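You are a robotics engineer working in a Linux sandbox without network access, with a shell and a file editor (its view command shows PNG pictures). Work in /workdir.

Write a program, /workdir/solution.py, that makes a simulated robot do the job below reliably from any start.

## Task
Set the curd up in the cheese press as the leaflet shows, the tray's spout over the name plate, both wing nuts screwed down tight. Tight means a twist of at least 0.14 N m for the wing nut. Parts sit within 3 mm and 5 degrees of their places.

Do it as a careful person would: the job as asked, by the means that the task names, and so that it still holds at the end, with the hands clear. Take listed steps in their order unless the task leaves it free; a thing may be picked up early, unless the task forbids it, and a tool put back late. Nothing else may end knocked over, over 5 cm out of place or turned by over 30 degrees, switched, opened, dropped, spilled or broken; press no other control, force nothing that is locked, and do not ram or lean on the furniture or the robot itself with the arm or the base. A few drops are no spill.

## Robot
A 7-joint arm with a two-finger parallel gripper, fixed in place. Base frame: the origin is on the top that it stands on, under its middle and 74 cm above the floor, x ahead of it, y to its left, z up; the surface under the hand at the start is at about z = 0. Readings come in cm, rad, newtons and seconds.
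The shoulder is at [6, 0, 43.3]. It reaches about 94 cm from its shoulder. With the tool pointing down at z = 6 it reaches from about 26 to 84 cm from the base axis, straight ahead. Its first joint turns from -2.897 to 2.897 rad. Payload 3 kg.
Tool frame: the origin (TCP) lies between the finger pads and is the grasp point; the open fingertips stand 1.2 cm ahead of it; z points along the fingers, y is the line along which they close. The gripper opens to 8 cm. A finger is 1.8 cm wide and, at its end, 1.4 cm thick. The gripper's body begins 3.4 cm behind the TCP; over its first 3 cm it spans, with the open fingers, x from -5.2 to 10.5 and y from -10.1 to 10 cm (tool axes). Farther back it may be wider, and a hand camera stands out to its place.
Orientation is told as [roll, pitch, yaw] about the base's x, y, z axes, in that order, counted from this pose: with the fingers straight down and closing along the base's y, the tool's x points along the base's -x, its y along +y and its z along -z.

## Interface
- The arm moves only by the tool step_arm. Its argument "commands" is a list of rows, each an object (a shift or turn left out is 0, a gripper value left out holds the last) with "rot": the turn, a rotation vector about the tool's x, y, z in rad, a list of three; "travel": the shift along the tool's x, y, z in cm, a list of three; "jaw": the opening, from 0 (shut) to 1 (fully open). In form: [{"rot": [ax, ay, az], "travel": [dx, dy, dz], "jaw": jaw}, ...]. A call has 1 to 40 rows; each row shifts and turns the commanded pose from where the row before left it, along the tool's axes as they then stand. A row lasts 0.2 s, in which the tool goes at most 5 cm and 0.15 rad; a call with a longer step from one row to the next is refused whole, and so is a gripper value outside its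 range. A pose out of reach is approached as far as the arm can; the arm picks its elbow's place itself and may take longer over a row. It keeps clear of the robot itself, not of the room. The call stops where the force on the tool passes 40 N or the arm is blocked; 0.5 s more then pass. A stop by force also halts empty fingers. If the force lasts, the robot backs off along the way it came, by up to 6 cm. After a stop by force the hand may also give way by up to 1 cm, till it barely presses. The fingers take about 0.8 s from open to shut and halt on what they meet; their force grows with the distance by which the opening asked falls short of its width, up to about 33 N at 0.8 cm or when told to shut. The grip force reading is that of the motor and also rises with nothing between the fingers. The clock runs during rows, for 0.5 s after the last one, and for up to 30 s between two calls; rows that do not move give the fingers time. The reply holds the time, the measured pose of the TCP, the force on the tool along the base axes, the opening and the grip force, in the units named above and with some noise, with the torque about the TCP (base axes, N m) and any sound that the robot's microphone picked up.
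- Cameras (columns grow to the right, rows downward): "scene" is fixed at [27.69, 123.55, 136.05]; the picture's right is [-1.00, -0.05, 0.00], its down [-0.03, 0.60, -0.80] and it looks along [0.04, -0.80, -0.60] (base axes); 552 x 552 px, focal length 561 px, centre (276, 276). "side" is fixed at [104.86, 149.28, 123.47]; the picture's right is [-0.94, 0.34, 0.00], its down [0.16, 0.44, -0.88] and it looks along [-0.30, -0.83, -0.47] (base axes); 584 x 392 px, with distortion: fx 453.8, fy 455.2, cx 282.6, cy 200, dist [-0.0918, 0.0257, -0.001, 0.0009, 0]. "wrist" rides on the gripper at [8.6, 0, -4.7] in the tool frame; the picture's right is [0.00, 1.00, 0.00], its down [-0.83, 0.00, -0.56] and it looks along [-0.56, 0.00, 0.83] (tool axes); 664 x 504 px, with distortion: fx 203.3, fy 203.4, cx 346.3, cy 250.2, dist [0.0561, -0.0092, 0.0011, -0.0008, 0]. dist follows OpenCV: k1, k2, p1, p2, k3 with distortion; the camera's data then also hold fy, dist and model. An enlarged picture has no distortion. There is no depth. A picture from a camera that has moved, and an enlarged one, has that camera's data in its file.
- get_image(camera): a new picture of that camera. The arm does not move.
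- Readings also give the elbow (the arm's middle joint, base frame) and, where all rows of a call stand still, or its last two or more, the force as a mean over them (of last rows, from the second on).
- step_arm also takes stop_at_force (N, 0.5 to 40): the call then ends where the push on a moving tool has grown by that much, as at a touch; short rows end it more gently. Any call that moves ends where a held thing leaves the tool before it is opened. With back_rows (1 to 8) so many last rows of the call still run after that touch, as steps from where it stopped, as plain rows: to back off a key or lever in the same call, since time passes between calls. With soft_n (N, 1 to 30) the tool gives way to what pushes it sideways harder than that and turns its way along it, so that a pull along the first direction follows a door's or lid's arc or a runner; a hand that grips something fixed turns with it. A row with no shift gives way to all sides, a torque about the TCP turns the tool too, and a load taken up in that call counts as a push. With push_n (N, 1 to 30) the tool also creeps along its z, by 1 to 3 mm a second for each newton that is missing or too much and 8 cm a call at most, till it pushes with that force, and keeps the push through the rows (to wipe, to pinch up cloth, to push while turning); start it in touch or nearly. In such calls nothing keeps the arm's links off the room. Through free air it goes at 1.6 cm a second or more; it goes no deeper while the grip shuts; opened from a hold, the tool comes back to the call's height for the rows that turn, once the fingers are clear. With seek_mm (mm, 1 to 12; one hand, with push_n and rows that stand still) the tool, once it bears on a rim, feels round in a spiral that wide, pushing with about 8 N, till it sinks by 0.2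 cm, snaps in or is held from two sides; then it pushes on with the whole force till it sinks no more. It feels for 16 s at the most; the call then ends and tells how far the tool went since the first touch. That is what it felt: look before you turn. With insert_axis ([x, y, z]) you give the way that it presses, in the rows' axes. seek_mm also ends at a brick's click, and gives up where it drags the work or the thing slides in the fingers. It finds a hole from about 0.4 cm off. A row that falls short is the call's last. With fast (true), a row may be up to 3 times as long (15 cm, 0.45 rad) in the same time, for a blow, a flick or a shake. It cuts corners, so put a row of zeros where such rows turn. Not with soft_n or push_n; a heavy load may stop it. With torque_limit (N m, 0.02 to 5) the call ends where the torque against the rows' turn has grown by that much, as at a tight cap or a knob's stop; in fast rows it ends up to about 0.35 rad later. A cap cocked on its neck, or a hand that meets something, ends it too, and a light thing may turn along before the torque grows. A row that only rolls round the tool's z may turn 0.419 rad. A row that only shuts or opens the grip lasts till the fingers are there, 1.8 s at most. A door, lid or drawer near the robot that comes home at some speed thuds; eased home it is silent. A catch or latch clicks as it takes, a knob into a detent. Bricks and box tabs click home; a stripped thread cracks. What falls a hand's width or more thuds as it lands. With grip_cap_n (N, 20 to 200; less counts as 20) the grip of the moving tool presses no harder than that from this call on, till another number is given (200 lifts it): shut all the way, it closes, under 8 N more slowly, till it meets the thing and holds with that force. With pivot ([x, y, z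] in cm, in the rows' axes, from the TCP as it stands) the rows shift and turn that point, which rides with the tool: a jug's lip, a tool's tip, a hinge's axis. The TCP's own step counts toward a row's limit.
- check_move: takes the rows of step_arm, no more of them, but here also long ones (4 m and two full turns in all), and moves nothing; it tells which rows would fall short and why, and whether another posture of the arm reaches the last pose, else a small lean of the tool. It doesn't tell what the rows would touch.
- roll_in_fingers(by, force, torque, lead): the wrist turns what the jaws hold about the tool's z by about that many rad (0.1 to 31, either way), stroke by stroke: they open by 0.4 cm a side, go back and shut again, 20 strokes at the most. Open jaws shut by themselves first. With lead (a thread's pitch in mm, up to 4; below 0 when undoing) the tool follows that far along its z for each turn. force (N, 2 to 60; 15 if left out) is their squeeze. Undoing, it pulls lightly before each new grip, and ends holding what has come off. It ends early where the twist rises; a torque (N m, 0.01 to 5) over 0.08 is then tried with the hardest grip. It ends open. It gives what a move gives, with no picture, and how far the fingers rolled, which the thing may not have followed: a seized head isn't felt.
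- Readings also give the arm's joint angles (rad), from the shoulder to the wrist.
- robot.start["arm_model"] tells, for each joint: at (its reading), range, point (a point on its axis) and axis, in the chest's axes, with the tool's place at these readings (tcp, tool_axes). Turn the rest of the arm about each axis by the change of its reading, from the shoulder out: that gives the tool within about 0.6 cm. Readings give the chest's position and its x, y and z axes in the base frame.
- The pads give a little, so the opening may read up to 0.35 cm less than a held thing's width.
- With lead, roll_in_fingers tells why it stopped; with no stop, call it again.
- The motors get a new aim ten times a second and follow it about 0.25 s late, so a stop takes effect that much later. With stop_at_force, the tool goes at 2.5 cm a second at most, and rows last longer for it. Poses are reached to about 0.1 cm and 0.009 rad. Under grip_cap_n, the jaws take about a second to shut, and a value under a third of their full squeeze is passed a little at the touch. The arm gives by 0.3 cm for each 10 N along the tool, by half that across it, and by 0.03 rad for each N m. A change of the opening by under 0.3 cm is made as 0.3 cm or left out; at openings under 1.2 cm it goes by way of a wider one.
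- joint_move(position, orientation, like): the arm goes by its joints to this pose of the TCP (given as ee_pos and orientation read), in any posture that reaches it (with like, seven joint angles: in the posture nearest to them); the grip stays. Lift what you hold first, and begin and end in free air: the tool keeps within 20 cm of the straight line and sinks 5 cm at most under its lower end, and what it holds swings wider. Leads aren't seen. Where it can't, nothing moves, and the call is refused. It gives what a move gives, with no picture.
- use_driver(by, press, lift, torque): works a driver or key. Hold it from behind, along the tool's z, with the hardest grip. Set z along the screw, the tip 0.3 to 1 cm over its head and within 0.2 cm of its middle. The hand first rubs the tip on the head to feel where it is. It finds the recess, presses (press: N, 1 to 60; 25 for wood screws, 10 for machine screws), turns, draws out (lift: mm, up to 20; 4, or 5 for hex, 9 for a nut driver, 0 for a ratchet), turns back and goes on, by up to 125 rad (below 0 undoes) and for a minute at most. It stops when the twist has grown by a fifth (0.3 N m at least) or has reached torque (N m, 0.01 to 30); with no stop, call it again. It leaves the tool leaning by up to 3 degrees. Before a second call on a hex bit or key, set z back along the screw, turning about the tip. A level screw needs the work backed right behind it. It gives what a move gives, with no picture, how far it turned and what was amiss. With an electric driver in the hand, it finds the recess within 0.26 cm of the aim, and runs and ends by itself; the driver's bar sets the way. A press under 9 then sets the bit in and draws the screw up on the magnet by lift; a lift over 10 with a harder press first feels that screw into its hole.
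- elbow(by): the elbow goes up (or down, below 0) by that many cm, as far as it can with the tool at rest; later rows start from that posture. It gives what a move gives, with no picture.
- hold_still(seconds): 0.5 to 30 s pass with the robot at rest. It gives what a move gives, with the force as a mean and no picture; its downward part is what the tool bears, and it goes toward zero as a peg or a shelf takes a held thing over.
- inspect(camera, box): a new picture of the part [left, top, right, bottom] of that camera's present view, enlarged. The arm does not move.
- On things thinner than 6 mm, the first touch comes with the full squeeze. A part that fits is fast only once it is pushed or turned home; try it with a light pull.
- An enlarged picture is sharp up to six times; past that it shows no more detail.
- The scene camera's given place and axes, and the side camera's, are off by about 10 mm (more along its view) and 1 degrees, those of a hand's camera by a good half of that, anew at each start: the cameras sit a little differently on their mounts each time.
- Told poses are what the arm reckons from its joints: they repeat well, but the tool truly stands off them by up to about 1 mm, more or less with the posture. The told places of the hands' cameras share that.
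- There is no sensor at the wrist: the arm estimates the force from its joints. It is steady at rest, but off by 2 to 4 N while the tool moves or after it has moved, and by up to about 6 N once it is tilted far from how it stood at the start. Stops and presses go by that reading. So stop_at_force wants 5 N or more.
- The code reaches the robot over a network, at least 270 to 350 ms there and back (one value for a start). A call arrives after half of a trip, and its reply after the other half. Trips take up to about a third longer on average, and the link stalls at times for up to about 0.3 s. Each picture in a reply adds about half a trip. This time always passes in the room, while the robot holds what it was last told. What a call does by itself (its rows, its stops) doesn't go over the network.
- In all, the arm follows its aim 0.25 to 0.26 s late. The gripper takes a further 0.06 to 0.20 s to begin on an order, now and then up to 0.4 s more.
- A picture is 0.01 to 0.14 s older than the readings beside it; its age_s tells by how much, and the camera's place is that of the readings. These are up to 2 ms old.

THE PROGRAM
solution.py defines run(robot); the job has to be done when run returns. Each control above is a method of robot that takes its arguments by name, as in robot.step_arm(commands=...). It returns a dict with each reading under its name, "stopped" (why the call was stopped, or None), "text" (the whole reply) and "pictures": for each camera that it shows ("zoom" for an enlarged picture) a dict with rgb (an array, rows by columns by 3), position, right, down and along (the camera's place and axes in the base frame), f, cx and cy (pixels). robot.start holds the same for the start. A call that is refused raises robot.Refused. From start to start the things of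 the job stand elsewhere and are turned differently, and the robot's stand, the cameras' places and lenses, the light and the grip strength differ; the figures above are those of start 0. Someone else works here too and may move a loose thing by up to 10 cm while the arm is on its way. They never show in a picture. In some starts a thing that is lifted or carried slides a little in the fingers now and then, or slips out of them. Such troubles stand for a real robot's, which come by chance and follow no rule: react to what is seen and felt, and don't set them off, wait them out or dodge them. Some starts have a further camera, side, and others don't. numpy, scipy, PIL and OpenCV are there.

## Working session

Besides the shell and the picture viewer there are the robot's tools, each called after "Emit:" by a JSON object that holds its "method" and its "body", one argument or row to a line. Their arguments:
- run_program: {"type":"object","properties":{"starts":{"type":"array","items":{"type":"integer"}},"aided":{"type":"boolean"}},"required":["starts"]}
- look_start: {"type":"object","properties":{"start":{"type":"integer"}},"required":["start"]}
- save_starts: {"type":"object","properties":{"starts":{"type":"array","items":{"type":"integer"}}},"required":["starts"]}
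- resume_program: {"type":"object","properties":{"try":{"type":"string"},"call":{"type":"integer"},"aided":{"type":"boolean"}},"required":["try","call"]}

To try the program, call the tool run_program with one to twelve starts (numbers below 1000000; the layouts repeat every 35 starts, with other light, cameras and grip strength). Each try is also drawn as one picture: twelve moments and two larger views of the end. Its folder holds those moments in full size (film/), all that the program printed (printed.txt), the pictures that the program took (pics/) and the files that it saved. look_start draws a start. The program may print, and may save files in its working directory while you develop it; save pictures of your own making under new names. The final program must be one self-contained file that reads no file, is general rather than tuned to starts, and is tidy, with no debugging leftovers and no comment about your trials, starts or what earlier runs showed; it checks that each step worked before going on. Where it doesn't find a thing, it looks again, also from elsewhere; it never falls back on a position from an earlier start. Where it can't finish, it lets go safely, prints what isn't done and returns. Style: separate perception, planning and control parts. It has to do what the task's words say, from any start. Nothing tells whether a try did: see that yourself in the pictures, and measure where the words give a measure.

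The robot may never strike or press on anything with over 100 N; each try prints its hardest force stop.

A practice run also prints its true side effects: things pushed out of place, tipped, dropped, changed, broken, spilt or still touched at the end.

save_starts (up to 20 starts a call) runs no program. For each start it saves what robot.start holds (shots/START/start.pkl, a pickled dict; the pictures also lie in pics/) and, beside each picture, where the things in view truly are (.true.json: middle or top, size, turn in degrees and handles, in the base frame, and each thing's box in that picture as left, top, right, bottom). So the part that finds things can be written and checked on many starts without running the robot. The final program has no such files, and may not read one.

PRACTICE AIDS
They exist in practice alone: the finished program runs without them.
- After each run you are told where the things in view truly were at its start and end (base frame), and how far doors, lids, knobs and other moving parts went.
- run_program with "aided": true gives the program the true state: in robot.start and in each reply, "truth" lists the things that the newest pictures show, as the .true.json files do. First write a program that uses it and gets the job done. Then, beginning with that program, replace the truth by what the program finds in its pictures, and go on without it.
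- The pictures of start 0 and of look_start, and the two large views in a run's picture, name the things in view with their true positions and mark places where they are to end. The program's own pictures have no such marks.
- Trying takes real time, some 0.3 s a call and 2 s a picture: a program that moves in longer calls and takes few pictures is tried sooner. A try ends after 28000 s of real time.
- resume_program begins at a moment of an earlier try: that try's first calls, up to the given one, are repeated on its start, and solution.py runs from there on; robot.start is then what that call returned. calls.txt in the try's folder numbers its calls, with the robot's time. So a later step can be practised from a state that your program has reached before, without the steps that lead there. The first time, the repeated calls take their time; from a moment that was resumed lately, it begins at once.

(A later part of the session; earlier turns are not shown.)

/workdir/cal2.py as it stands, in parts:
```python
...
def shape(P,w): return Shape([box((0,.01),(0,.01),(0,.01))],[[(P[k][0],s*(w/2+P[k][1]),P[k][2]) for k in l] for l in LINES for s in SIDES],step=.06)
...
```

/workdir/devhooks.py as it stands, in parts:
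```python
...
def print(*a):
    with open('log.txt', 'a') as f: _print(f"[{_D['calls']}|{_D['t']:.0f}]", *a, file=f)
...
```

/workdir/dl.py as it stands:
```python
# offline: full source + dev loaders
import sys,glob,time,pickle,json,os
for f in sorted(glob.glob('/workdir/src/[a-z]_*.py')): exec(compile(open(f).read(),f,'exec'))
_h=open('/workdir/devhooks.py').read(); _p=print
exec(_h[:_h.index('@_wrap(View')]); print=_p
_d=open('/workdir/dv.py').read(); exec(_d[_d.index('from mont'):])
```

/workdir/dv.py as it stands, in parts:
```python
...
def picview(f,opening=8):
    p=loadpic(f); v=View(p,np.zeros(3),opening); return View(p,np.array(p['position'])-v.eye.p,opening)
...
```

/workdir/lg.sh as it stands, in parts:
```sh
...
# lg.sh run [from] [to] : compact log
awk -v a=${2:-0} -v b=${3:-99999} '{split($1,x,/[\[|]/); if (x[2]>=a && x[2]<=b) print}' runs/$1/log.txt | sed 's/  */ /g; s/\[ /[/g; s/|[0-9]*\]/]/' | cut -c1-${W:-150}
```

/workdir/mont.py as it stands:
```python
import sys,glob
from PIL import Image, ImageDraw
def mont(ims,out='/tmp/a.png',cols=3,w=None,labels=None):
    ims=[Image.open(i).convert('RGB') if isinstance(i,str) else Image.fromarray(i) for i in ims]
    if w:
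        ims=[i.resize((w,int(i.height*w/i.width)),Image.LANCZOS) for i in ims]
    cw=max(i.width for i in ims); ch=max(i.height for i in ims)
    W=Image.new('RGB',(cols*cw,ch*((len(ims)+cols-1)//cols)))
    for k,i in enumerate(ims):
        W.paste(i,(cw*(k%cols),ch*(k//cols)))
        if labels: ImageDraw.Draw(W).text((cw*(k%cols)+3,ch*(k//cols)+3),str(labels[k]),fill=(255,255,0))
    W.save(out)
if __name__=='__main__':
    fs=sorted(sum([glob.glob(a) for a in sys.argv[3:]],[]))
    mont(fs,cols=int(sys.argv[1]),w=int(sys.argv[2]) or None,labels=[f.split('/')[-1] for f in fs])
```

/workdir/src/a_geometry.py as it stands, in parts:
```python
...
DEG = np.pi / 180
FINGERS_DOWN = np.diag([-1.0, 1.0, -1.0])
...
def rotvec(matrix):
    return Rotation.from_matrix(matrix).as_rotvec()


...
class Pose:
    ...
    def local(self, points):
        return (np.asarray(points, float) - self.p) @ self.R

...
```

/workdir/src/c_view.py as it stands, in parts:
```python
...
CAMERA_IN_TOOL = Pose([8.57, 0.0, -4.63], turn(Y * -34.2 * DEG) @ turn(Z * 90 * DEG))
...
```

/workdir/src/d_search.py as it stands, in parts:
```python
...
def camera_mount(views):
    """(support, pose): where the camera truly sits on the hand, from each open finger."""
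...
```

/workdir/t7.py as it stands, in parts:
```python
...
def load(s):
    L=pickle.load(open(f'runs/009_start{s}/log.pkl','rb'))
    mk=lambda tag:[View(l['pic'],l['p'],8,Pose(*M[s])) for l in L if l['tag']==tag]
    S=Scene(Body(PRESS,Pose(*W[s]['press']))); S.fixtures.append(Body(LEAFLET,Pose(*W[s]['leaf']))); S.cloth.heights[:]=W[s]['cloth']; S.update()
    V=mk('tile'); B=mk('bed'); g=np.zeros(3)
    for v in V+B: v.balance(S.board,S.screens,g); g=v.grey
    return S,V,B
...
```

Emit:
{"method": "run_program", "body": {
  "starts": [43,45,46,47,48,49,50,51,52,53]
}}

```text
start 43: the program ran to its end; ended at 1502 s after 786 calls; force stops 0; side effects: none; picture: runs/026_start43/film.png
truly, at the start (base frame, cm): whey tray middle [40.8, 56.5, 2.3], turned -90.0 degrees; drained curd middle [32.5, 69.7, 3.6], turned -80.0 degrees; cheese mould middle [26.7, 54.3, 4.5], turned -169.0 degrees; follower disc middle [16.6, 70.4, 2.8], turned 2.0 degrees; pressure block middle [42.5, 3.5, 2.6], turned 82.0 degrees; press crossbar middle [16.4, 53.3, 1.9], turned 94.0 degrees; press spring middle [31.4, 16.1, 2.6], turned -164.0 degrees; thick washer middle [35.0, 19.5, 2.3], turned -90.0 degrees; press spring middle [46.6, 35.8, 2.6], turned -44.0 degrees; thick washer middle [35.0, 12.5, 2.3], turned -90.0 degrees; wing nut middle [15.0, 33.2, 1.2], turned -159.0 degrees; wing nut middle [25.9, 6.4, 2.1], turned -87.0 degrees; cheese press bed middle [34.0, 36.5, 9.7], turned -90.0 degrees; grey dairy board middle [32.0, 36.5, 1.3], turned -90.0 degrees; cheese press leaflet middle [61.4, 61.1, 13.3], turned -95.0 degrees
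truly, at the end (base frame, cm): whey tray middle [32.8, 36.6, 4.8], turned -90.0 degrees; drained curd middle [34.1, 36.6, 6.5], turned -134.0 degrees; cheese mould middle [34.0, 36.6, 7.4], turned 134.0 degrees; follower disc middle [34.0, 36.6, 10.5], turned -43.0 degrees; pressure block middle [34.1, 36.6, 11.3], turned 14.0 degrees; press crossbar middle [34.0, 36.4, 13.4], turned 90.0 degrees; press spring middle [34.0, 28.0, 15.5], turned 74.0 degrees; thick washer middle [34.0, 44.9, 17.1], turned -88.0 degrees; press spring middle [34.0, 44.9, 15.5], turned -146.0 degrees; thick washer middle [34.0, 28.0, 17.1], turned -99.0 degrees; wing nut middle [34.0, 28.0, 18.5], turned -91.0 degrees; wing nut middle [34.0, 45.0, 18.5], turned 104.0 degrees; cheese press bed middle [34.0, 36.5, 9.7], turned -90.0 degrees; grey dairy board middle [32.0, 36.5, 1.3], turned -90.0 degrees; cheese press leaflet middle [61.4, 61.1, 13.3], turned -95.0 degrees

start 45: the program ran to its end; ended at 1769 s after 885 calls; force stops 0; side effects: none; picture: runs/026_start45/film.png
truly, at the start (base frame, cm): whey tray middle [40.8, 56.5, 2.3], turned -90.0 degrees; drained curd middle [36.5, 68.3, 3.6], turned 78.0 degrees; cheese mould middle [27.9, 58.7, 4.5], turned 71.0 degrees; follower disc middle [25.9, 74.0, 1.6], turned 132.0 degrees; pressure block middle [47.1, 10.0, 2.6], turned 57.0 degrees; press crossbar middle [20.5, 34.4, 1.9], turned 68.0 degrees; press spring middle [39.9, 14.5, 2.6], turned 108.0 degrees; thick washer middle [35.0, 19.5, 2.3], turned -90.0 degrees; press spring middle [47.0, 24.5, 2.6], turned -20.0 degrees; thick washer middle [35.0, 12.5, 2.3], turned -90.0 degrees; wing nut middle [24.1, 47.4, 2.1], turned -166.0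 degrees; wing nut middle [27.0, 1.7, 1.0], turned -134.0 degrees; yellow t-shirt middle [60.8, 20.5, 3.2], its own corners (two of the hem, then the upper outer ends) [[54.7, 20.2, 0.2], [60.1, 20.8, 0.1], [64.2, 10.4, 0.1], [55.8, 28.3, 0.1]], the middle of its top edge [69.1, 19.6, 0.3], 19% lying open; cheese press bed middle [34.0, 36.5, 9.7], turned -90.0 degrees; grey dairy board middle [32.0, 36.5, 1.3], turned -90.0 degrees; cheese press leaflet middle [60.4, 54.3, 13.3], turned -93.0 degrees
truly, at the end (base frame, cm): whey tray middle [32.8, 36.5, 4.8], turned -90.0 degrees; drained curd middle [33.9, 36.4, 6.5], turned -96.0 degrees; cheese mould middle [34.0, 36.5, 7.4], turned 74.0 degrees; follower disc middle [34.0, 36.6, 10.5], turned -63.0 degrees; pressure block middle [34.0, 36.5, 11.3], turned -11.0 degrees; press crossbar middle [33.9, 36.5, 13.4], turned -90.0 degrees; press spring middle [34.1, 28.0, 15.5], turned -25.0 degrees; thick washer middle [34.0, 27.9, 17.1], turned -168.0 degrees; press spring middle [33.9, 44.9, 15.5], turned 30.0 degrees; thick washer middle [34.0, 45.0, 17.1], turned -26.0 degrees; wing nut middle [34.0, 45.0, 18.5], turned -92.0 degrees; wing nut middle [34.0, 28.0, 18.5], turned -90.0 degrees; cheese press bed middle [34.0, 36.5, 9.7], turned -90.0 degrees; grey dairy board middle [32.0, 36.5, 1.3], turned -90.0 degrees; cheese press leaflet middle [60.4, 54.3, 13.3], turned -93.0 degrees

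start 46: the program ran to its end; ended at 1520 s after 746 calls; force stops 0; side effects: none; picture: runs/026_start46/film.png
truly, at the start (base frame, cm): whey tray middle [35.8, 61.5, 2.3], turned -90.0 degrees; drained curd middle [25.5, 71.0, 3.6], turned -90.0 degrees; cheese mould middle [35.2, 74.7, 4.5], turned -14.0 degrees; follower disc middle [7.5, 69.3, 1.6], turned -86.0 degrees; pressure block middle [41.7, 11.3, 2.6], turned -137.0 degrees; press crossbar middle [13.8, 44.0, 1.9], turned 72.0 degrees; press spring middle [45.0, 52.3, 1.4], turned -62.0 degrees; thick washer middle [30.0, 24.5, 2.3], turned -90.0 degrees; press spring middle [34.7, 22.2, 2.6], turned 115.0 degrees; thick washer middle [30.0, 17.5, 2.3], turned -90.0 degrees; wing nut middle [28.7, 8.3, 2.1], turned -8.0 degrees; wing nut middle [22.1, 10.4, 2.1], turned -63.0 degrees; grey dairy board middle [27.0, 41.5, 1.3], turned -90.0 degrees; cheese press bed middle [29.0, 41.5, 9.7], turned -90.0 degrees
truly, at the end (base frame, cm): whey tray middle [27.8, 41.5, 4.8], turned -90.0 degrees; drained curd middle [29.0, 41.5, 6.5], turned 151.0 degrees; cheese mould middle [29.0, 41.5, 7.4], turned 165.0 degrees; follower disc middle [29.0, 41.6, 10.5], turned -2.0 degrees; pressure block middle [29.0, 41.7, 11.3], turned -166.0 degrees; press crossbar middle [29.0, 41.6, 13.4], turned -90.0 degrees; press spring middle [28.9, 50.0, 15.5], turned -146.0 degrees; thick washer middle [29.0, 49.9, 17.1], turned -95.0 degrees; press spring middle [29.0, 33.0, 15.5], turned -9.0 degrees; thick washer middle [29.9, 28.5, 1.5], turned -137.0 degrees; wing nut middle [28.9, 8.2, 2.0], turned -8.0 degrees; wing nut middle [22.2, 10.1, 2.0], turned -63.0 degrees; cheese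 press bed middle [29.0, 41.5, 9.7], turned -90.0 degrees; grey dairy board middle [27.0, 41.5, 1.3], turned -90.0 degrees; yellow t-shirt middle [55.8, 25.5, 3.2], its own corners (two of the hem, then the upper outer ends) [[49.7, 25.2, 0.2], [55.1, 25.7, 0.1], [59.2, 15.4, 0.1], [50.8, 33.3, 0.1]], the middle of its top edge [64.1, 24.6, 0.3], 19% lying open

start 47: the program ran to its end; ended at 1465 s after 754 calls; force stops 0; side effects: none; picture: runs/026_start47/film.png
truly, at the start (base frame, cm): whey tray middle [70.1, 9.4, 2.3], turned -112.0 degrees; drained curd middle [61.4, 20.9, 3.6], turned 174.0 degrees; cheese mould middle [49.0, 29.2, 4.1], turned 71.0 degrees; follower disc middle [64.3, 37.5, 2.4], turned -27.0 degrees; pressure block middle [38.7, -24.9, 2.6], turned -19.0 degrees; press crossbar middle [39.4, 8.6, 1.9], turned 51.0 degrees; press spring middle [56.1, -7.3, 2.6], turned 31.0 degrees; thick washer middle [38.5, -11.0, 2.3], turned -135.0 degrees; press spring middle [50.0, -11.4, 2.6], turned -118.0 degrees; thick washer middle [33.6, -15.9, 2.3], turned -135.0 degrees; wing nut middle [40.5, 17.6, 2.1], turned -137.0 degrees; wing nut middle [21.3, -16.2, 2.1], turned -126.0 degrees; cheese press bed middle [49.9, 1.8, 9.7], turned -135.0 degrees; grey dairy board middle [48.4, 3.2, 1.3], turned -135.0 degrees; cheese press leaflet middle [85.5, -3.8, 13.3], turned -131.0 degrees
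truly, at the end (base frame, cm): whey tray middle [49.0, 2.7, 4.8], turned -135.0 degrees; drained curd middle [49.8, 1.8, 6.5], turned -134.0 degrees; cheese mould middle [49.8, 1.8, 7.4], turned -157.0 degrees; follower disc middle [49.7, 1.8, 10.5], turned 103.0 degrees; pressure block middle [49.7, 1.7, 11.3], turned -89.0 degrees; press crossbar middle [49.9, 1.8, 13.4], turned 45.0 degrees; press spring middle [55.9, 7.8, 15.5], turned -59.0 degrees; thick washer middle [43.8, -4.2, 17.1], turned -114.0 degrees; press spring middle [43.9, -4.2, 15.5], turned -82.0 degrees; thick washer middle [55.9, 7.8, 17.1], turned 156.0 degrees; wing nut middle [43.8, -4.2, 18.5], turned -59.0 degrees; wing nut middle [55.9, 7.8, 18.5], turned 38.0 degrees; cheese press bed middle [49.8, 1.8, 9.7], turned -135.0 degrees; grey dairy board middle [48.4, 3.2, 1.3], turned -135.0 degrees; cheese press leaflet middle [85.5, -3.8, 13.3], turned -131.0 degrees

start 48: the program ran to its end; ended at 57 s after 39 calls; force stops 0; side effects: none; picture: runs/026_start48/film.png
truly, at the start (base frame, cm): whey tray middle [68.8, 18.2, 2.3], turned -135.0 degrees; drained curd middle [68.2, 32.2, 3.6], turned -135.0 degrees; cheese mould middle [55.1, 29.0, 4.5], turned -135.0 degrees; follower disc middle [60.6, 40.5, 2.8], turned -54.0 degrees; pressure block middle [38.7, -24.7, 2.0], turned 81.0 degrees; press crossbar middle [42.4, 20.2, 1.9], turned 49.0 degrees; press spring middle [58.7, 21.8, 2.6], turned -163.0 degrees; thick washer middle [38.5, -3.9, 2.3], turned -135.0 degrees; press spring middle [51.3, -6.6, 2.6], turned 85.0 degrees; wing nut middle [28.1, -3.3, 2.1], turned 43.0 degrees; wing nut middle [21.6, -8.6, 2.1], turned -131.0 degrees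; cheese press bed middle [49.8, 8.8, 9.7], turned -135.0 degrees; grey dairy board middle [48.4, 10.3, 1.3], turned -135.0 degrees
truly, at the end (base frame, cm): whey tray middle [68.8, 18.2, 2.3], turned -135.0 degrees; drained curd middle [68.2, 32.2, 3.6], turned -135.0 degrees; cheese mould middle [55.1, 29.0, 4.5], turned -135.0 degrees; follower disc middle [60.6, 40.5, 2.8], turned -54.0 degrees; pressure block middle [38.7, -24.7, 2.0], turned 81.0 degrees; press crossbar middle [42.4, 20.2, 1.9], turned 49.0 degrees; press spring middle [58.7, 21.8, 2.6], turned -163.0 degrees; thick washer middle [38.5, -3.9, 2.3], turned -135.0 degrees; press spring middle [51.3, -6.6, 2.6], turned 85.0 degrees; thick washer middle [33.6, -8.8, 2.3], turned -135.0 degrees; wing nut middle [28.1, -3.3, 2.1], turned 43.0 degrees; wing nut middle [21.6, -8.6, 2.1], turned -131.0 degrees

start 49: the program ran to its end; ended at 1841 s after 934 calls; force stops 4, the hardest at 40 N; side effects: none; picture: runs/026_start49/film.png
truly, at the start (base frame, cm): whey tray middle [40.8, 36.5, 2.3], turned -90.0 degrees; drained curd middle [43.2, 47.5, 3.6], turned 41.0 degrees; cheese mould middle [18.6, 34.3, 4.5], turned -96.0 degrees; follower disc middle [20.1, 52.1, 2.4], turned 81.0 degrees; pressure block middle [43.1, -11.4, 2.6], turned -52.0 degrees; press crossbar middle [17.7, 17.3, 1.9], turned -74.0 degrees; press spring middle [44.6, 3.9, 2.6], turned -57.0 degrees; thick washer middle [35.0, -0.5, 2.3], turned -90.0 degrees; press spring middle [29.7, -0.3, 2.6], turned -127.0 degrees; thick washer middle [35.0, -7.5, 2.3], turned -90.0 degrees; wing nut middle [33.7, -13.0, 2.1], turned -65.0 degrees; wing nut middle [27.0, -16.9, 2.1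], turned -148.0 degrees; cheese press leaflet middle [64.2, 43.1, 13.3], turned -91.0 degrees; cheese press bed middle [34.0, 16.5, 9.7], turned -90.0 degrees; grey dairy board middle [32.0, 16.5, 1.3], turned -90.0 degrees; yellow t-shirt middle [60.8, 0.5, 3.2], its own corners (two of the hem, then the upper outer ends) [[54.7, 0.2, 0.2], [60.1, 0.7, 0.1], [64.2, -9.6, 0.1], [55.8, 8.3, 0.1]], the middle of its top edge [69.1, -0.4, 0.3], 19% lying open
truly, at the end (base frame, cm): whey tray middle [32.8, 16.5, 4.8], turned -90.0 degrees; drained curd middle [34.0, 16.4, 6.5], turned -144.0 degrees; cheese mould middle [33.9, 16.5, 7.4], turned -96.0 degrees; follower disc middle [34.0, 16.5, 10.5], turned -127.0 degrees; pressure block middle [34.0, 16.5, 11.3], turned 23.0 degrees; press crossbar middle [34.0, 16.5, 13.4], turned -90.0 degrees; press spring middle [33.9, 24.9, 15.5], turned -97.0 degrees; thick washer middle [34.0, 25.0, 17.1], turned -179.0 degrees; press spring middle [34.0, 8.0, 15.5], turned -5.0 degrees; thick washer middle [34.0, 8.0, 17.1], turned 16.0 degrees; wing nut middle [34.0, 25.0, 18.5], turned 84.0 degrees; wing nut middle [34.0, 8.0, 18.5], turned 74.0 degrees; cheese press bed middle [34.0, 16.5, 9.7], turned -90.0 degrees; grey dairy board middle [32.0, 16.5, 1.3], turned -90.0 degrees; cheese press leaflet middle [64.2, 43.1, 13.3], turned -91.0 degrees

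start 50: the program ran to its end; ended at 2743 s after 1481 calls; force stops 0; side effects: none; picture: runs/026_start50/film.png
truly, at the start (base frame, cm): whey tray middle [40.8, 56.5, 2.3], turned -90.0 degrees; drained curd middle [41.3, 67.9, 3.6], turned -70.0 degrees; cheese mould middle [23.5, 54.5, 4.5], turned -90.0 degrees; follower disc middle [12.6, 66.1, 1.6], turned -132.0 degrees; pressure block middle [42.5, 12.2, 2.6], turned 3.0 degrees; press crossbar middle [17.6, 38.1, 1.9], turned 118.0 degrees; press spring middle [49.1, 15.4, 1.4], turned 140.0 degrees; thick washer middle [35.0, 19.5, 2.3], turned -90.0 degrees; press spring middle [49.7, 27.8, 1.4], turned -96.0 degrees; thick washer middle [35.0, 12.5, 2.3], turned -90.0 degrees; wing nut middle [38.0, 1.4, 1.2], turned 43.0 degrees; wing nut middle [26.9, 7.0, 2.1], turned -24.0 degrees; yellow t-shirt middle [60.8, 20.5, 3.2], its own corners (two of the hem, then the upper outer ends) [[54.7, 20.2, 0.2], [60.1, 20.7, 0.1], [64.2, 10.4, 0.1], [55.8, 28.3, 0.1]], the middle of its top edge [69.1, 19.6, 0.3], 19% lying open; cheese press bed middle [34.0, 36.5, 9.7], turned -90.0 degrees; grey dairy board middle [32.0, 36.5, 1.3], turned -90.0 degrees
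truly, at the end (base frame, cm): whey tray middle [31.9, 36.7, 4.8], turned -85.0 degrees; drained curd middle [32.8, 36.8, 6.5], turned -33.0 degrees; cheese mould middle [33.0, 36.7, 7.4], turned 177.0 degrees; follower disc middle [33.0, 36.5, 10.5], turned -94.0 degrees; pressure block middle [32.9, 36.4, 11.3], turned 5.0 degrees; press crossbar middle [33.1, 36.9, 13.4], turned -85.0 degrees; press spring middle [33.8, 28.4, 15.5], turned -28.0 degrees; thick washer middle [33.8, 28.3, 17.1], turned -71.0 degrees; press spring middle [32.4, 45.3, 15.5], turned -172.0 degrees; thick washer middle [32.5, 45.3, 17.1], turned 133.0 degrees; wing nut middle [33.8, 28.3, 18.5], turned -87.0 degrees; wing nut middle [32.4, 45.3, 18.5], turned 164.0 degrees; cheese press bed middle [33.1, 36.8, 9.7], turned -85.0 degrees; grey dairy board middle [32.0, 36.5, 1.3], turned -90.0 degrees; cheese press leaflet middle [61.1, 59.4, 13.3], turned -91.0 degrees

start 51: the program ran to its end; ended at 56 s after 39 calls; force stops 0; side effects: none; picture: runs/026_start51/film.png
truly, at the start (base frame, cm): whey tray middle [40.8, 66.5, 2.3], turned -90.0 degrees; drained curd middle [25.8, 65.8, 3.6], turned 175.0 degrees; cheese mould middle [40.0, 77.5, 4.5], turned -170.0 degrees; follower disc middle [17.6, 77.7, 2.8], turned 158.0 degrees; pressure block middle [51.2, 16.1, 1.4], turned -159.0 degrees; press crossbar middle [14.9, 45.6, 1.4], turned 89.0 degrees; press spring middle [42.8, 53.3, 2.6], turned 106.0 degrees; thick washer middle [35.0, 29.5, 2.3], turned -90.0 degrees; press spring middle [46.8, 44.6, 2.6], turned 125.0 degrees; thick washer middle [35.0, 22.5, 2.3], turned -90.0 degrees; wing nut middle [34.5, 13.9, 2.1], turned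 -71.0 degrees; wing nut middle [26.7, 18.7, 2.1], turned 91.0 degrees; folded green t-shirt middle [59.5, -2.0, 3.1], turned 91.0 degrees; folded blue t-shirt middle [58.5, -2.4, 1.0], turned 89.0 degrees; yellow t-shirt middle [60.8, 30.5, 3.2], its own corners (two of the hem, then the upper outer ends) [[54.7, 30.2, 0.2], [60.1, 30.7, 0.1], [64.2, 20.4, 0.1], [55.8, 38.3, 0.1]], the middle of its top edge [69.1, 29.6, 0.3], 19% lying open
truly, at the end (base frame, cm): whey tray middle [40.8, 66.5, 2.3], turned -90.0 degrees; drained curd middle [25.8, 65.8, 3.6], turned 175.0 degrees; cheese mould middle [40.0, 77.5, 4.5], turned -170.0 degrees; follower disc middle [17.6, 77.7, 2.8], turned 158.0 degrees; pressure block middle [51.2, 16.1, 1.4], turned -159.0 degrees; press crossbar middle [14.9, 45.6, 1.4], turned 89.0 degrees; press spring middle [42.8, 53.3, 2.6], turned 106.0 degrees; thick washer middle [35.0, 29.5, 2.3], turned -90.0 degrees; press spring middle [46.8, 44.6, 2.6], turned 125.0 degrees; thick washer middle [35.0, 22.5, 2.3], turned -90.0 degrees; wing nut middle [34.5, 13.9, 2.1], turned -71.0 degrees; wing nut middle [26.7, 18.7, 2.1], turned 91.0 degrees

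start 52: the program ran to its end; ended at 1034 s after 366 calls; force stops 0; side effects: none; picture: runs/026_start52/film.png
truly, at the start (base frame, cm): whey tray middle [75.9, 25.2, 2.3], turned -135.0 degrees; drained curd middle [81.5, 41.8, 3.1], turned 41.0 degrees; cheese mould middle [62.4, 39.2, 4.5], turned -19.0 degrees; follower disc middle [72.5, 52.0, 2.2], turned -79.0 degrees; pressure block middle [47.4, -12.6, 2.6], turned -97.0 degrees; press crossbar middle [43.1, 25.2, 1.9], turned 89.0 degrees; press spring middle [39.5, 3.3, 2.6], turned -133.0 degrees; thick washer middle [45.6, 3.2, 2.3], turned -135.0 degrees; press spring middle [54.3, -8.9, 1.4], turned -43.0 degrees; thick washer middle [40.7, -1.8, 2.3], turned -135.0 degrees; wing nut middle [32.1, -4.9, 2.1], turned 52.0 degrees; wing nut middle [29.2, -2.3, 2.1], turned -100.0 degrees; cheese press bed middle [56.9, 15.9, 9.7], turned -135.0 degrees; grey dairy board middle [55.5, 17.3, 1.3], turned -135.0 degrees; yellow t-shirt middle [64.5, -14.4, 3.2], its own corners (two of the hem, then the upper outer ends) [[60.1, -10.3, 0.2], [64.2, -13.7, 0.1], [59.8, -23.9, 0.1], [66.5, -5.3, 0.1]], the middle of its top edge [69.8, -20.9, 0.3], 19% lying open
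truly, at the end (base frame, cm): whey tray middle [56.1, 16.8, 4.8], turned -135.0 degrees; drained curd middle [81.5, 41.8, 3.1], turned 41.0 degrees; cheese mould middle [62.7, 39.5, 4.5], turned -20.0 degrees; follower disc middle [72.5, 52.0, 2.2], turned -79.0 degrees; pressure block middle [47.4, -12.6, 2.6], turned -97.0 degrees; press crossbar middle [43.1, 25.2, 1.9], turned 89.0 degrees; press spring middle [39.5, 3.3, 2.6], turned -133.0 degrees; wing nut middle [32.3, -4.7, 2.0], turned 52.0 degrees; wing nut middle [29.2, -2.0, 2.0], turned -100.0 degrees; cheese press leaflet middle [94.9, 13.6, 13.3], turned -133.0 degrees

start 53: the program ran to its end; ended at 1687 s after 862 calls; force stops 0; side effects: none; picture: runs/026_start53/film.png
truly, at the start (base frame, cm): whey tray middle [65.5, 20.0, 2.3], turned -143.0 degrees; drained curd middle [72.1, 33.7, 3.6], turned -2.0 degrees; cheese mould middle [51.0, 35.4, 4.5], turned -86.0 degrees; follower disc middle [60.4, 46.9, 2.4], turned 157.0 degrees; pressure block middle [39.5, -20.4, 2.6], turned -52.0 degrees; press crossbar middle [36.8, 25.3, 0.7], turned 45.0 degrees; press spring middle [67.5, 9.0, 2.6], turned 93.0 degrees; thick washer middle [38.5, -3.9, 2.3], turned -135.0 degrees; press spring middle [60.8, -3.9, 0.8], turned 42.0 degrees; thick washer middle [33.6, -8.8, 2.3], turned -135.0 degrees; wing nut middle [31.3, -14.0, 2.1], turned 60.0 degrees; wing nut middle [25.5, -3.5, 2.3], turned -135.0 degrees; cheese press bed middle [49.8, 8.8, 9.7], turned -135.0 degrees; grey dairy board middle [48.4, 10.3, 1.3], turned -135.0 degrees; yellow t-shirt middle [57.5, -21.4, 3.2], its own corners (two of the hem, then the upper outer ends) [[53.0, -17.3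, 0.2], [57.2, -20.7, 0.1], [52.8, -30.9, 0.1], [59.4, -12.4, 0.1]], the middle of its top edge [62.7, -28.0, 0.3], 19% lying open
truly, at the end (base frame, cm): whey tray middle [49.1, 9.7, 4.8], turned -135.0 degrees; drained curd middle [49.8, 8.8, 6.5], turned 111.0 degrees; cheese mould middle [49.8, 8.8, 7.4], turned 130.0 degrees; follower disc middle [49.9, 8.8, 10.5], turned -135.0 degrees; pressure block middle [49.8, 8.8, 11.3], turned -129.0 degrees; press crossbar middle [49.8, 8.9, 13.4], turned 45.0 degrees; press spring middle [55.9, 14.8, 15.5], turned -45.0 degrees; thick washer middle [43.9, 2.9, 17.1], turned -166.0 degrees; press spring middle [43.9, 2.8, 15.5], turned 98.0 degrees; thick washer middle [55.9, 14.9, 17.1], turned 62.0 degrees; wing nut middle [43.8, 2.8, 18.5], turned 24.0 degrees; wing nut middle [55.9, 14.8, 18.5], turned -120.0 degrees; cheese press bed middle [49.9, 8.8, 9.7], turned -135.0 degrees; grey dairy board middle [48.4, 10.3, 1.3], turned -135.0 degrees; cheese press leaflet middle [89.7, 5.3, 13.3], turned -135.0 degrees
```

```bash
cd /workdir; for s in 43 45 46 47 48 49 50 51 52 53; do echo "== $s"; grep -h "Setback\|Stopped\|BAD\|Error\|lower False\|left the tool\|close False\|thread False\|SEEK\|SOUND\|END\|tile\|looking" runs/026_start$s/log.txt | sed 's/  */ /g; s/|[0-9]*\]/]/' | cut -c1-130 | head -28; done
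```

```text
== 43
[68] Setback with the curd: the curd has gone from under the hand
[106] STOP row 2: the held thing left the tool [26.85, 62.63, 4.51] [0.1, -0.5, 2.7]
[786] END cpu 107
== 45
[144] Setback with the follower: the follower has gone from under the hand
[432] close False 3.340034093138046 1.47 19.9
[434] Setback with the wing nut: the fingers did not close on the wing nut as they should
[605] Setback with the wing nut: the wing nut is not where it was noted
[646] close False 3.277878110819109 2.12 19.6
[648] Setback with the wing nut: the fingers did not close on the wing nut as they should
[885] END cpu 138
== 46
[48] STOP row 5: the held thing left the tool [32.07, 64.02, 21.73] [0.1, -1.2, 0.5]
[48] SOUND ['heard: thud']
[50] Setback with the tray: the part has slipped from the fingers
[81] Setback with the tray: the tray has gone from under the hand
[391] SEEK [ 0.08 0.05 -2.25] time: 768.9
[393] SEEK [ 0.04 -0.03 -0.22] time: 775.6
[396] SEEK [-0.01 -0.01 -0.3 ] time: 785.0
[396] lower False [0.11 0.01 1.25] drop 0.0 F [-1. -1.7 6. ]
[407] SEEK [-0.02 0.04 -2.85] time: 807.0
[409] SEEK [-0.04 0. -1.94] time: 817.4
[472] STOP row 9: the held thing left the tool [29.23, 31.86, 21.07] [0.7, -2.0, -0.1]
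[472] SOUND ['heard: thud']
[474] Setback with the washer: the part has slipped from the fingers
[504] Setback with the washer: no way to take it was found
[535] Setback with the washer: no way to take it was found
[580] Setback with the washer: no way to take it was found
[612] Setback with the washer: no way to take it was found
[641] Setback with the washer: no way to take it was found
[678] Setback with the washer: no way to take it was found
[713] Setback with the washer: no way to take it was found
[743] Setback with the washer: no way to take it was found
[743] Stopped, as the washer gave too many setbacks. Not done: seat a washer, seat a wing nut, seat a wing nut, tighten a wing nut
[746] END cpu 158
== 47
[344] SEEK [-0.26 -0.03 -1.77] time: 638.1
[346] SEEK [ 0.1 -0.04 -1.11] time: 648.9
[348] SEEK [ 0.01 0.04 -0.04] time: 655.7
[348] lower False [-0.13 -0.01 1.24] drop 0.0 F [-0.9 1.4 -0.3]
[359] SEEK [ 0.02 0.13 -4.48] time: 678.8
[702] STOP row 15: the held thing left the tool [43.82, -4.22, 19.34] [-0.1, 2.1, 0.7]
[754] END cpu 91
== 48
[36] Stopped, as the press was not found. Not done: seat a tray, seat a curd, seat a mould, seat a follower, seat a block, seat a 
[39] END cpu 4
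== 49
[61] Setback with the tray: the hand was stopped on its way
[113] Setback with the tray: the hand was stopped on its way
[556] close False 3.268748010632625 0.0 26.2
[558] Setback with the wing nut: the fingers did not close on the wing nut as they should
[934] END cpu 145
== 50
[59] SEEK [-0.13 -0.19 -0.32] time: 117.7
[244] seat check crossbar: 0.61 off [-0.06 0.03 -0.16] tilt 5.3 BAD
[277] seat check crossbar: 0.62 off [-0.06 0.02 -0.11] tilt 5.5 BAD
[300] lower False [-0.04 -0.03 5.22] drop 0.0 F [-1.5 0.6 -2.6]
[311] lower False [-0.03 -0.09 5.29] drop 0.0 F [-0.3 -0.3 -3.3]
[322] lower False [-0.05 -0.03 5.38] drop 0.0 F [-1.8 -0.8 0.7]
[329] lower False [-0.07 0.02 5.42] drop 0.0 F [-0.3 -0.6 -2.3]
[342] SEEK [ 0.04 0.05 -0.2 ] time: 608.8
[344] SEEK [ 0.07 0.02 -0.06] time: 620.1
[344] lower False [0.15 0.1 0.88] drop 0.0 F [-0.7 -0.5 -0.2]
[349] Setback with the crossbar: the seat is not seen where it was
[399] Setback with the crossbar: the seat is not seen where it was
[456] lower False [ 0.03 -0.01 5.45] drop 0.0 F [-0.9 0.3 -2. ]
[467] lower False [0.08 0.03 5.43] drop 0.0 F [-2. -0.3 -2.2]
[478] lower False [0. 0.09 5.43] drop 0.0 F [-0.5 -0.9 -3.2]
[489] lower False [ 0.06 -0.01 5.4 ] drop 0.0 F [ 0.2 -1.2 -3. ]
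[498] lower False [-0.02 -0.06 5.35] drop 0.0 F [-0.9 0.8 -3. ]
[509] lower False [-0.02 -0.01 5.36] drop 0.0 F [ 0.5 -0.7 -2.5]
[517] lower False [-0.04 0.03 5.33] drop 0.0 F [-1.7 -1.1 -1.5]
[528] lower False [0.03 0.05 5.36] drop 0.0 F [-0.4 0.3 -2.3]
[542] lower False [-0.03 0.01 5.38] drop 0.0 F [-1.8 -0.6 -2.9]
[553] lower False [ 0.06 -0.03 5.39] drop 0.0 F [-0.7 -1.5 -1.8]
[566] lower False [-0.06 -0.03 5.48] drop 0.0 F [ 0.4 -0.1 -1. ]
[573] lower False [ 0.02 -0.02 5.42] drop 0.0 F [-1.6 0.9 -2.4]
[584] lower False [-0.01 0.05 5.42] drop 0.0 F [-2.4 -1.8 -0.6]
[595] lower False [ 0.04 -0.05 5.49] drop 0.0 F [-1.8 0.7 -1.7]
[605] lower False [-0. -0.05 5.44] drop 0.0 F [-0.6 -0.6 -1.1]
[612] lower False [-0.03 -0.02 5.42] drop 0.0 F [-1.1 -0.5 -3. ]
== 51
[36] Stopped, as the press was not found. Not done: seat a tray, seat a curd, seat a mould, seat a follower, seat a block, seat a 
[39] END cpu 4
== 52
[83] Setback with the curd: the fingers met something on their way to the curd
[113] Setback with the curd: no way to take it was found
[148] Setback with the curd: the fingers met something on their way to the curd
[180] Setback with the curd: no way to take it was found
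[218] Setback with the curd: the fingers met something on their way to the curd
[247] Setback with the curd: no way to take it was found
[294] Setback with the curd: the fingers met something on their way to the curd
[328] Setback with the curd: no way to take it was found
[363] Setback with the curd: the fingers met something on their way to the curd
[363] Stopped, as the curd gave too many setbacks. Not done: seat a curd, seat a mould, seat a follower, seat a block, seat a cros
[366] END cpu 373
== 53
[210] Setback with the crossbar: the crossbar has gone from under the hand
[503] Setback with the wing nut: the hand was stopped on its way
[536] Setback with the wing nut: the hand was stopped on its way
[609] STOP row 3: the held thing left the tool [57.82, 34.1, 6.75] [-0.4, 1.1, -0.8]
[612] Setback with the wing nut: the wing nut was not lifted
[862] END cpu 134
```

```bash
cd /workdir; ls runs/026_start48/pics | grep png | head -14 | tr '\n' ' '; python3 mont.py 4 500 $(ls runs/026_start48/pics/*.png | grep -v "000_" | head -4) $(ls runs/026_start51/pics/*.png | grep -v "000_" | head -4)
```

```text
000_scene.png 000_side.png 000_wrist.png 002_wrist.png 005_zoom.png 006_zoom.png 007_zoom.png 010_wrist.png 012_zoom.png 013_zoom.png 014_zoom.png 017_wrist.png 019_zoom.png 020_zoom.png 
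```

View /tmp/a.png

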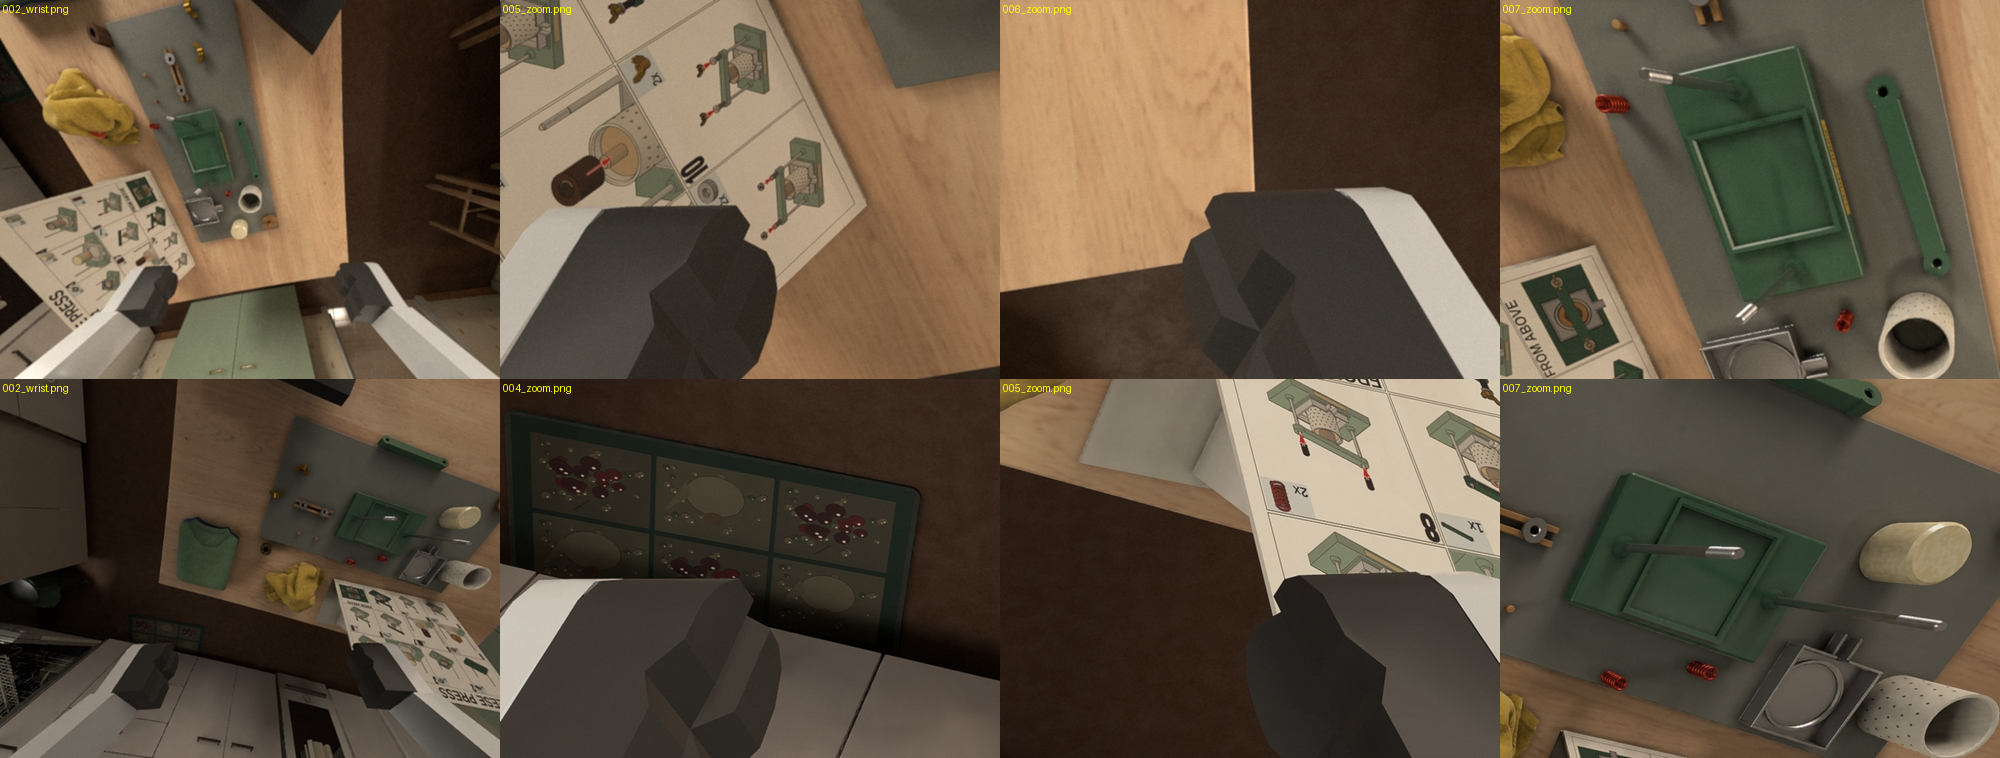

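```bash
cd /workdir; cat > /tmp/q.py <<'E'
exec(open('/workdir/dl.py').read())
for r in sorted(glob.glob('/workdir/runs/026_*')+glob.glob('/workdir/runs/018_*')):
    st=pickle.load(open(r+'/start.pkl','rb')); w=st['pictures']['wrist']; T=Pose(st['ee_pos'],Rotation.from_euler('xyz',st['orientation']).as_matrix()@FINGERS_DOWN)
    fs=[f for f in sorted(glob.glob(r+'/pics/*_zoom.png'))][:2]; V=[picview(f) for f in fs]
    sc,m=camera_mount(V); print(r[-11:],T.local(w['position']),w['rgb'].shape[:2],round(w['f']),round(w['cx']),round(w['cy']),f'{sc:.2f}',m.p-CAMERA_IN_TOOL.p,rotvec(m.R@CAMERA_IN_TOOL.R.T)/DEG)
E
python3 /tmp/q.py; python3 - <<'E'
import pickle,numpy as np
M=pickle.load(open('/workdir/mounts.pkl','rb')); print({k:np.round(v[0]-[8.57,0,-4.63],2).tolist() for k,v in M.items()})
E
```

```text
018_start35 [ 8.55  0.1  -4.65] (504, 664) 203 346 250 0.94 [-0.49  0.45 -0.45] [ 0.65  0.31 -0.19]
018_start36 [ 8.62  0.11 -4.61] (504, 664) 203 346 250 0.97 [-0.03  0.73 -0.06] [0.78 0.54 0.05]
018_start37 [ 8.45 -0.01 -4.64] (504, 664) 203 346 250 0.93 [-0.2  -0.09  0.55] [-0.49 -0.15 -0.07]
018_start38 [ 8.61 -0.09 -4.65] (504, 664) 203 346 250 0.65 [-1.11  0.07  0.69] [0.51 0.42 1.21]
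018_start40 [ 8.66 -0.06 -4.64] (504, 664) 203 346 250 0.94 [ 0.42  0.06 -0.69] [-0.45 -0.37 -0.04]
018_start41 [ 8.7  -0.07 -4.6 ] (504, 664) 203 346 250 0.94 [ 0.28 -0.77 -0.97] [ 0.25 -0.25 -0.55]
018_start42 [ 8.33  0.04 -4.41] (504, 664) 203 346 250 0.89 [ 0.94 -0.05 -1.08] [ 0.3  -0.2  -0.16]
018_start44 [ 8.55  0.14 -4.62] (504, 664) 203 346 250 0.93 [ 0.35  0.08 -0.2 ] [-0.03  0.32  0.17]
026_start43 [ 8.55  0.08 -4.65] (504, 664) 203 346 250 0.94 [ 0.92  0.03 -0.54] [-0.15 -0.39  0.18]
026_start45 [ 8.45 -0.04 -4.61] (504, 664) 203 346 250 0.95 [-0.07  0.4  -0.29] [ 0.4   0.05 -0.27]
026_start46 [ 8.5  -0.02 -4.61] (504, 664) 203 346 250 0.96 [-0.21  0.42  0.29] [0.03 0.49 0.4 ]
026_start47 [ 8.59 -0.09 -4.62] (504, 664) 203 346 250 0.91 [ 0.01 -0.19 -0.06] [0.09 0.01 0.08]
026_start48 [ 8.51  0.03 -4.63] (504, 664) 203 346 250 0.17 [-0.27  0.32 -0.79] [-0.07 -0.23  0.25]
026_start49 [ 8.57  0.12 -4.62] (504, 664) 203 346 250 0.97 [-0.14  0.28 -0.07] [-0.29 -0.72 -0.21]
026_start50 [ 8.53  0.1  -4.63] (504, 664) 203 346 250 0.77 [0.13 0.06 0.61] [-0.3  -0.18 -0.63]
026_start51 [ 8.47 -0.07 -4.66] (504, 664) 203 346 250 0.22 [-0.22  0.67  0.16] [0.13 0.14 0.39]
026_start52 [ 8.7   0.01 -4.61] (504, 664) 203 346 250 0.94 [ 0.15 -0.02 -0.31] [0.38 0.03 0.31]
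026_start53 [ 8.71 -0.05 -4.62] (504, 664) 203 346 250 0.94 [ 0.45 -0.34  0.01] [ 0.27  0.1  -0.26]
{1: [-0.35, 0.24, 0.04], 2: [-0.14, 0.27, 0.14], 7: [-0.58, -0.67, 0.33], 9: [0.18, -0.3, -0.85], 12: [-0.24, 0.18, 0.7], 13: [-0.35, -0.18, -0.07], 15: [-0.58, 0.32, 0.69], 16: [0.44, -0.16, -0.04], 17: [0.71, -0.05, 0.01], 20: [0.21, -0.03, -0.93], 29: [0.27, -0.21, -0.59], 32: [-0.25, 0.13, 0.29]}
```

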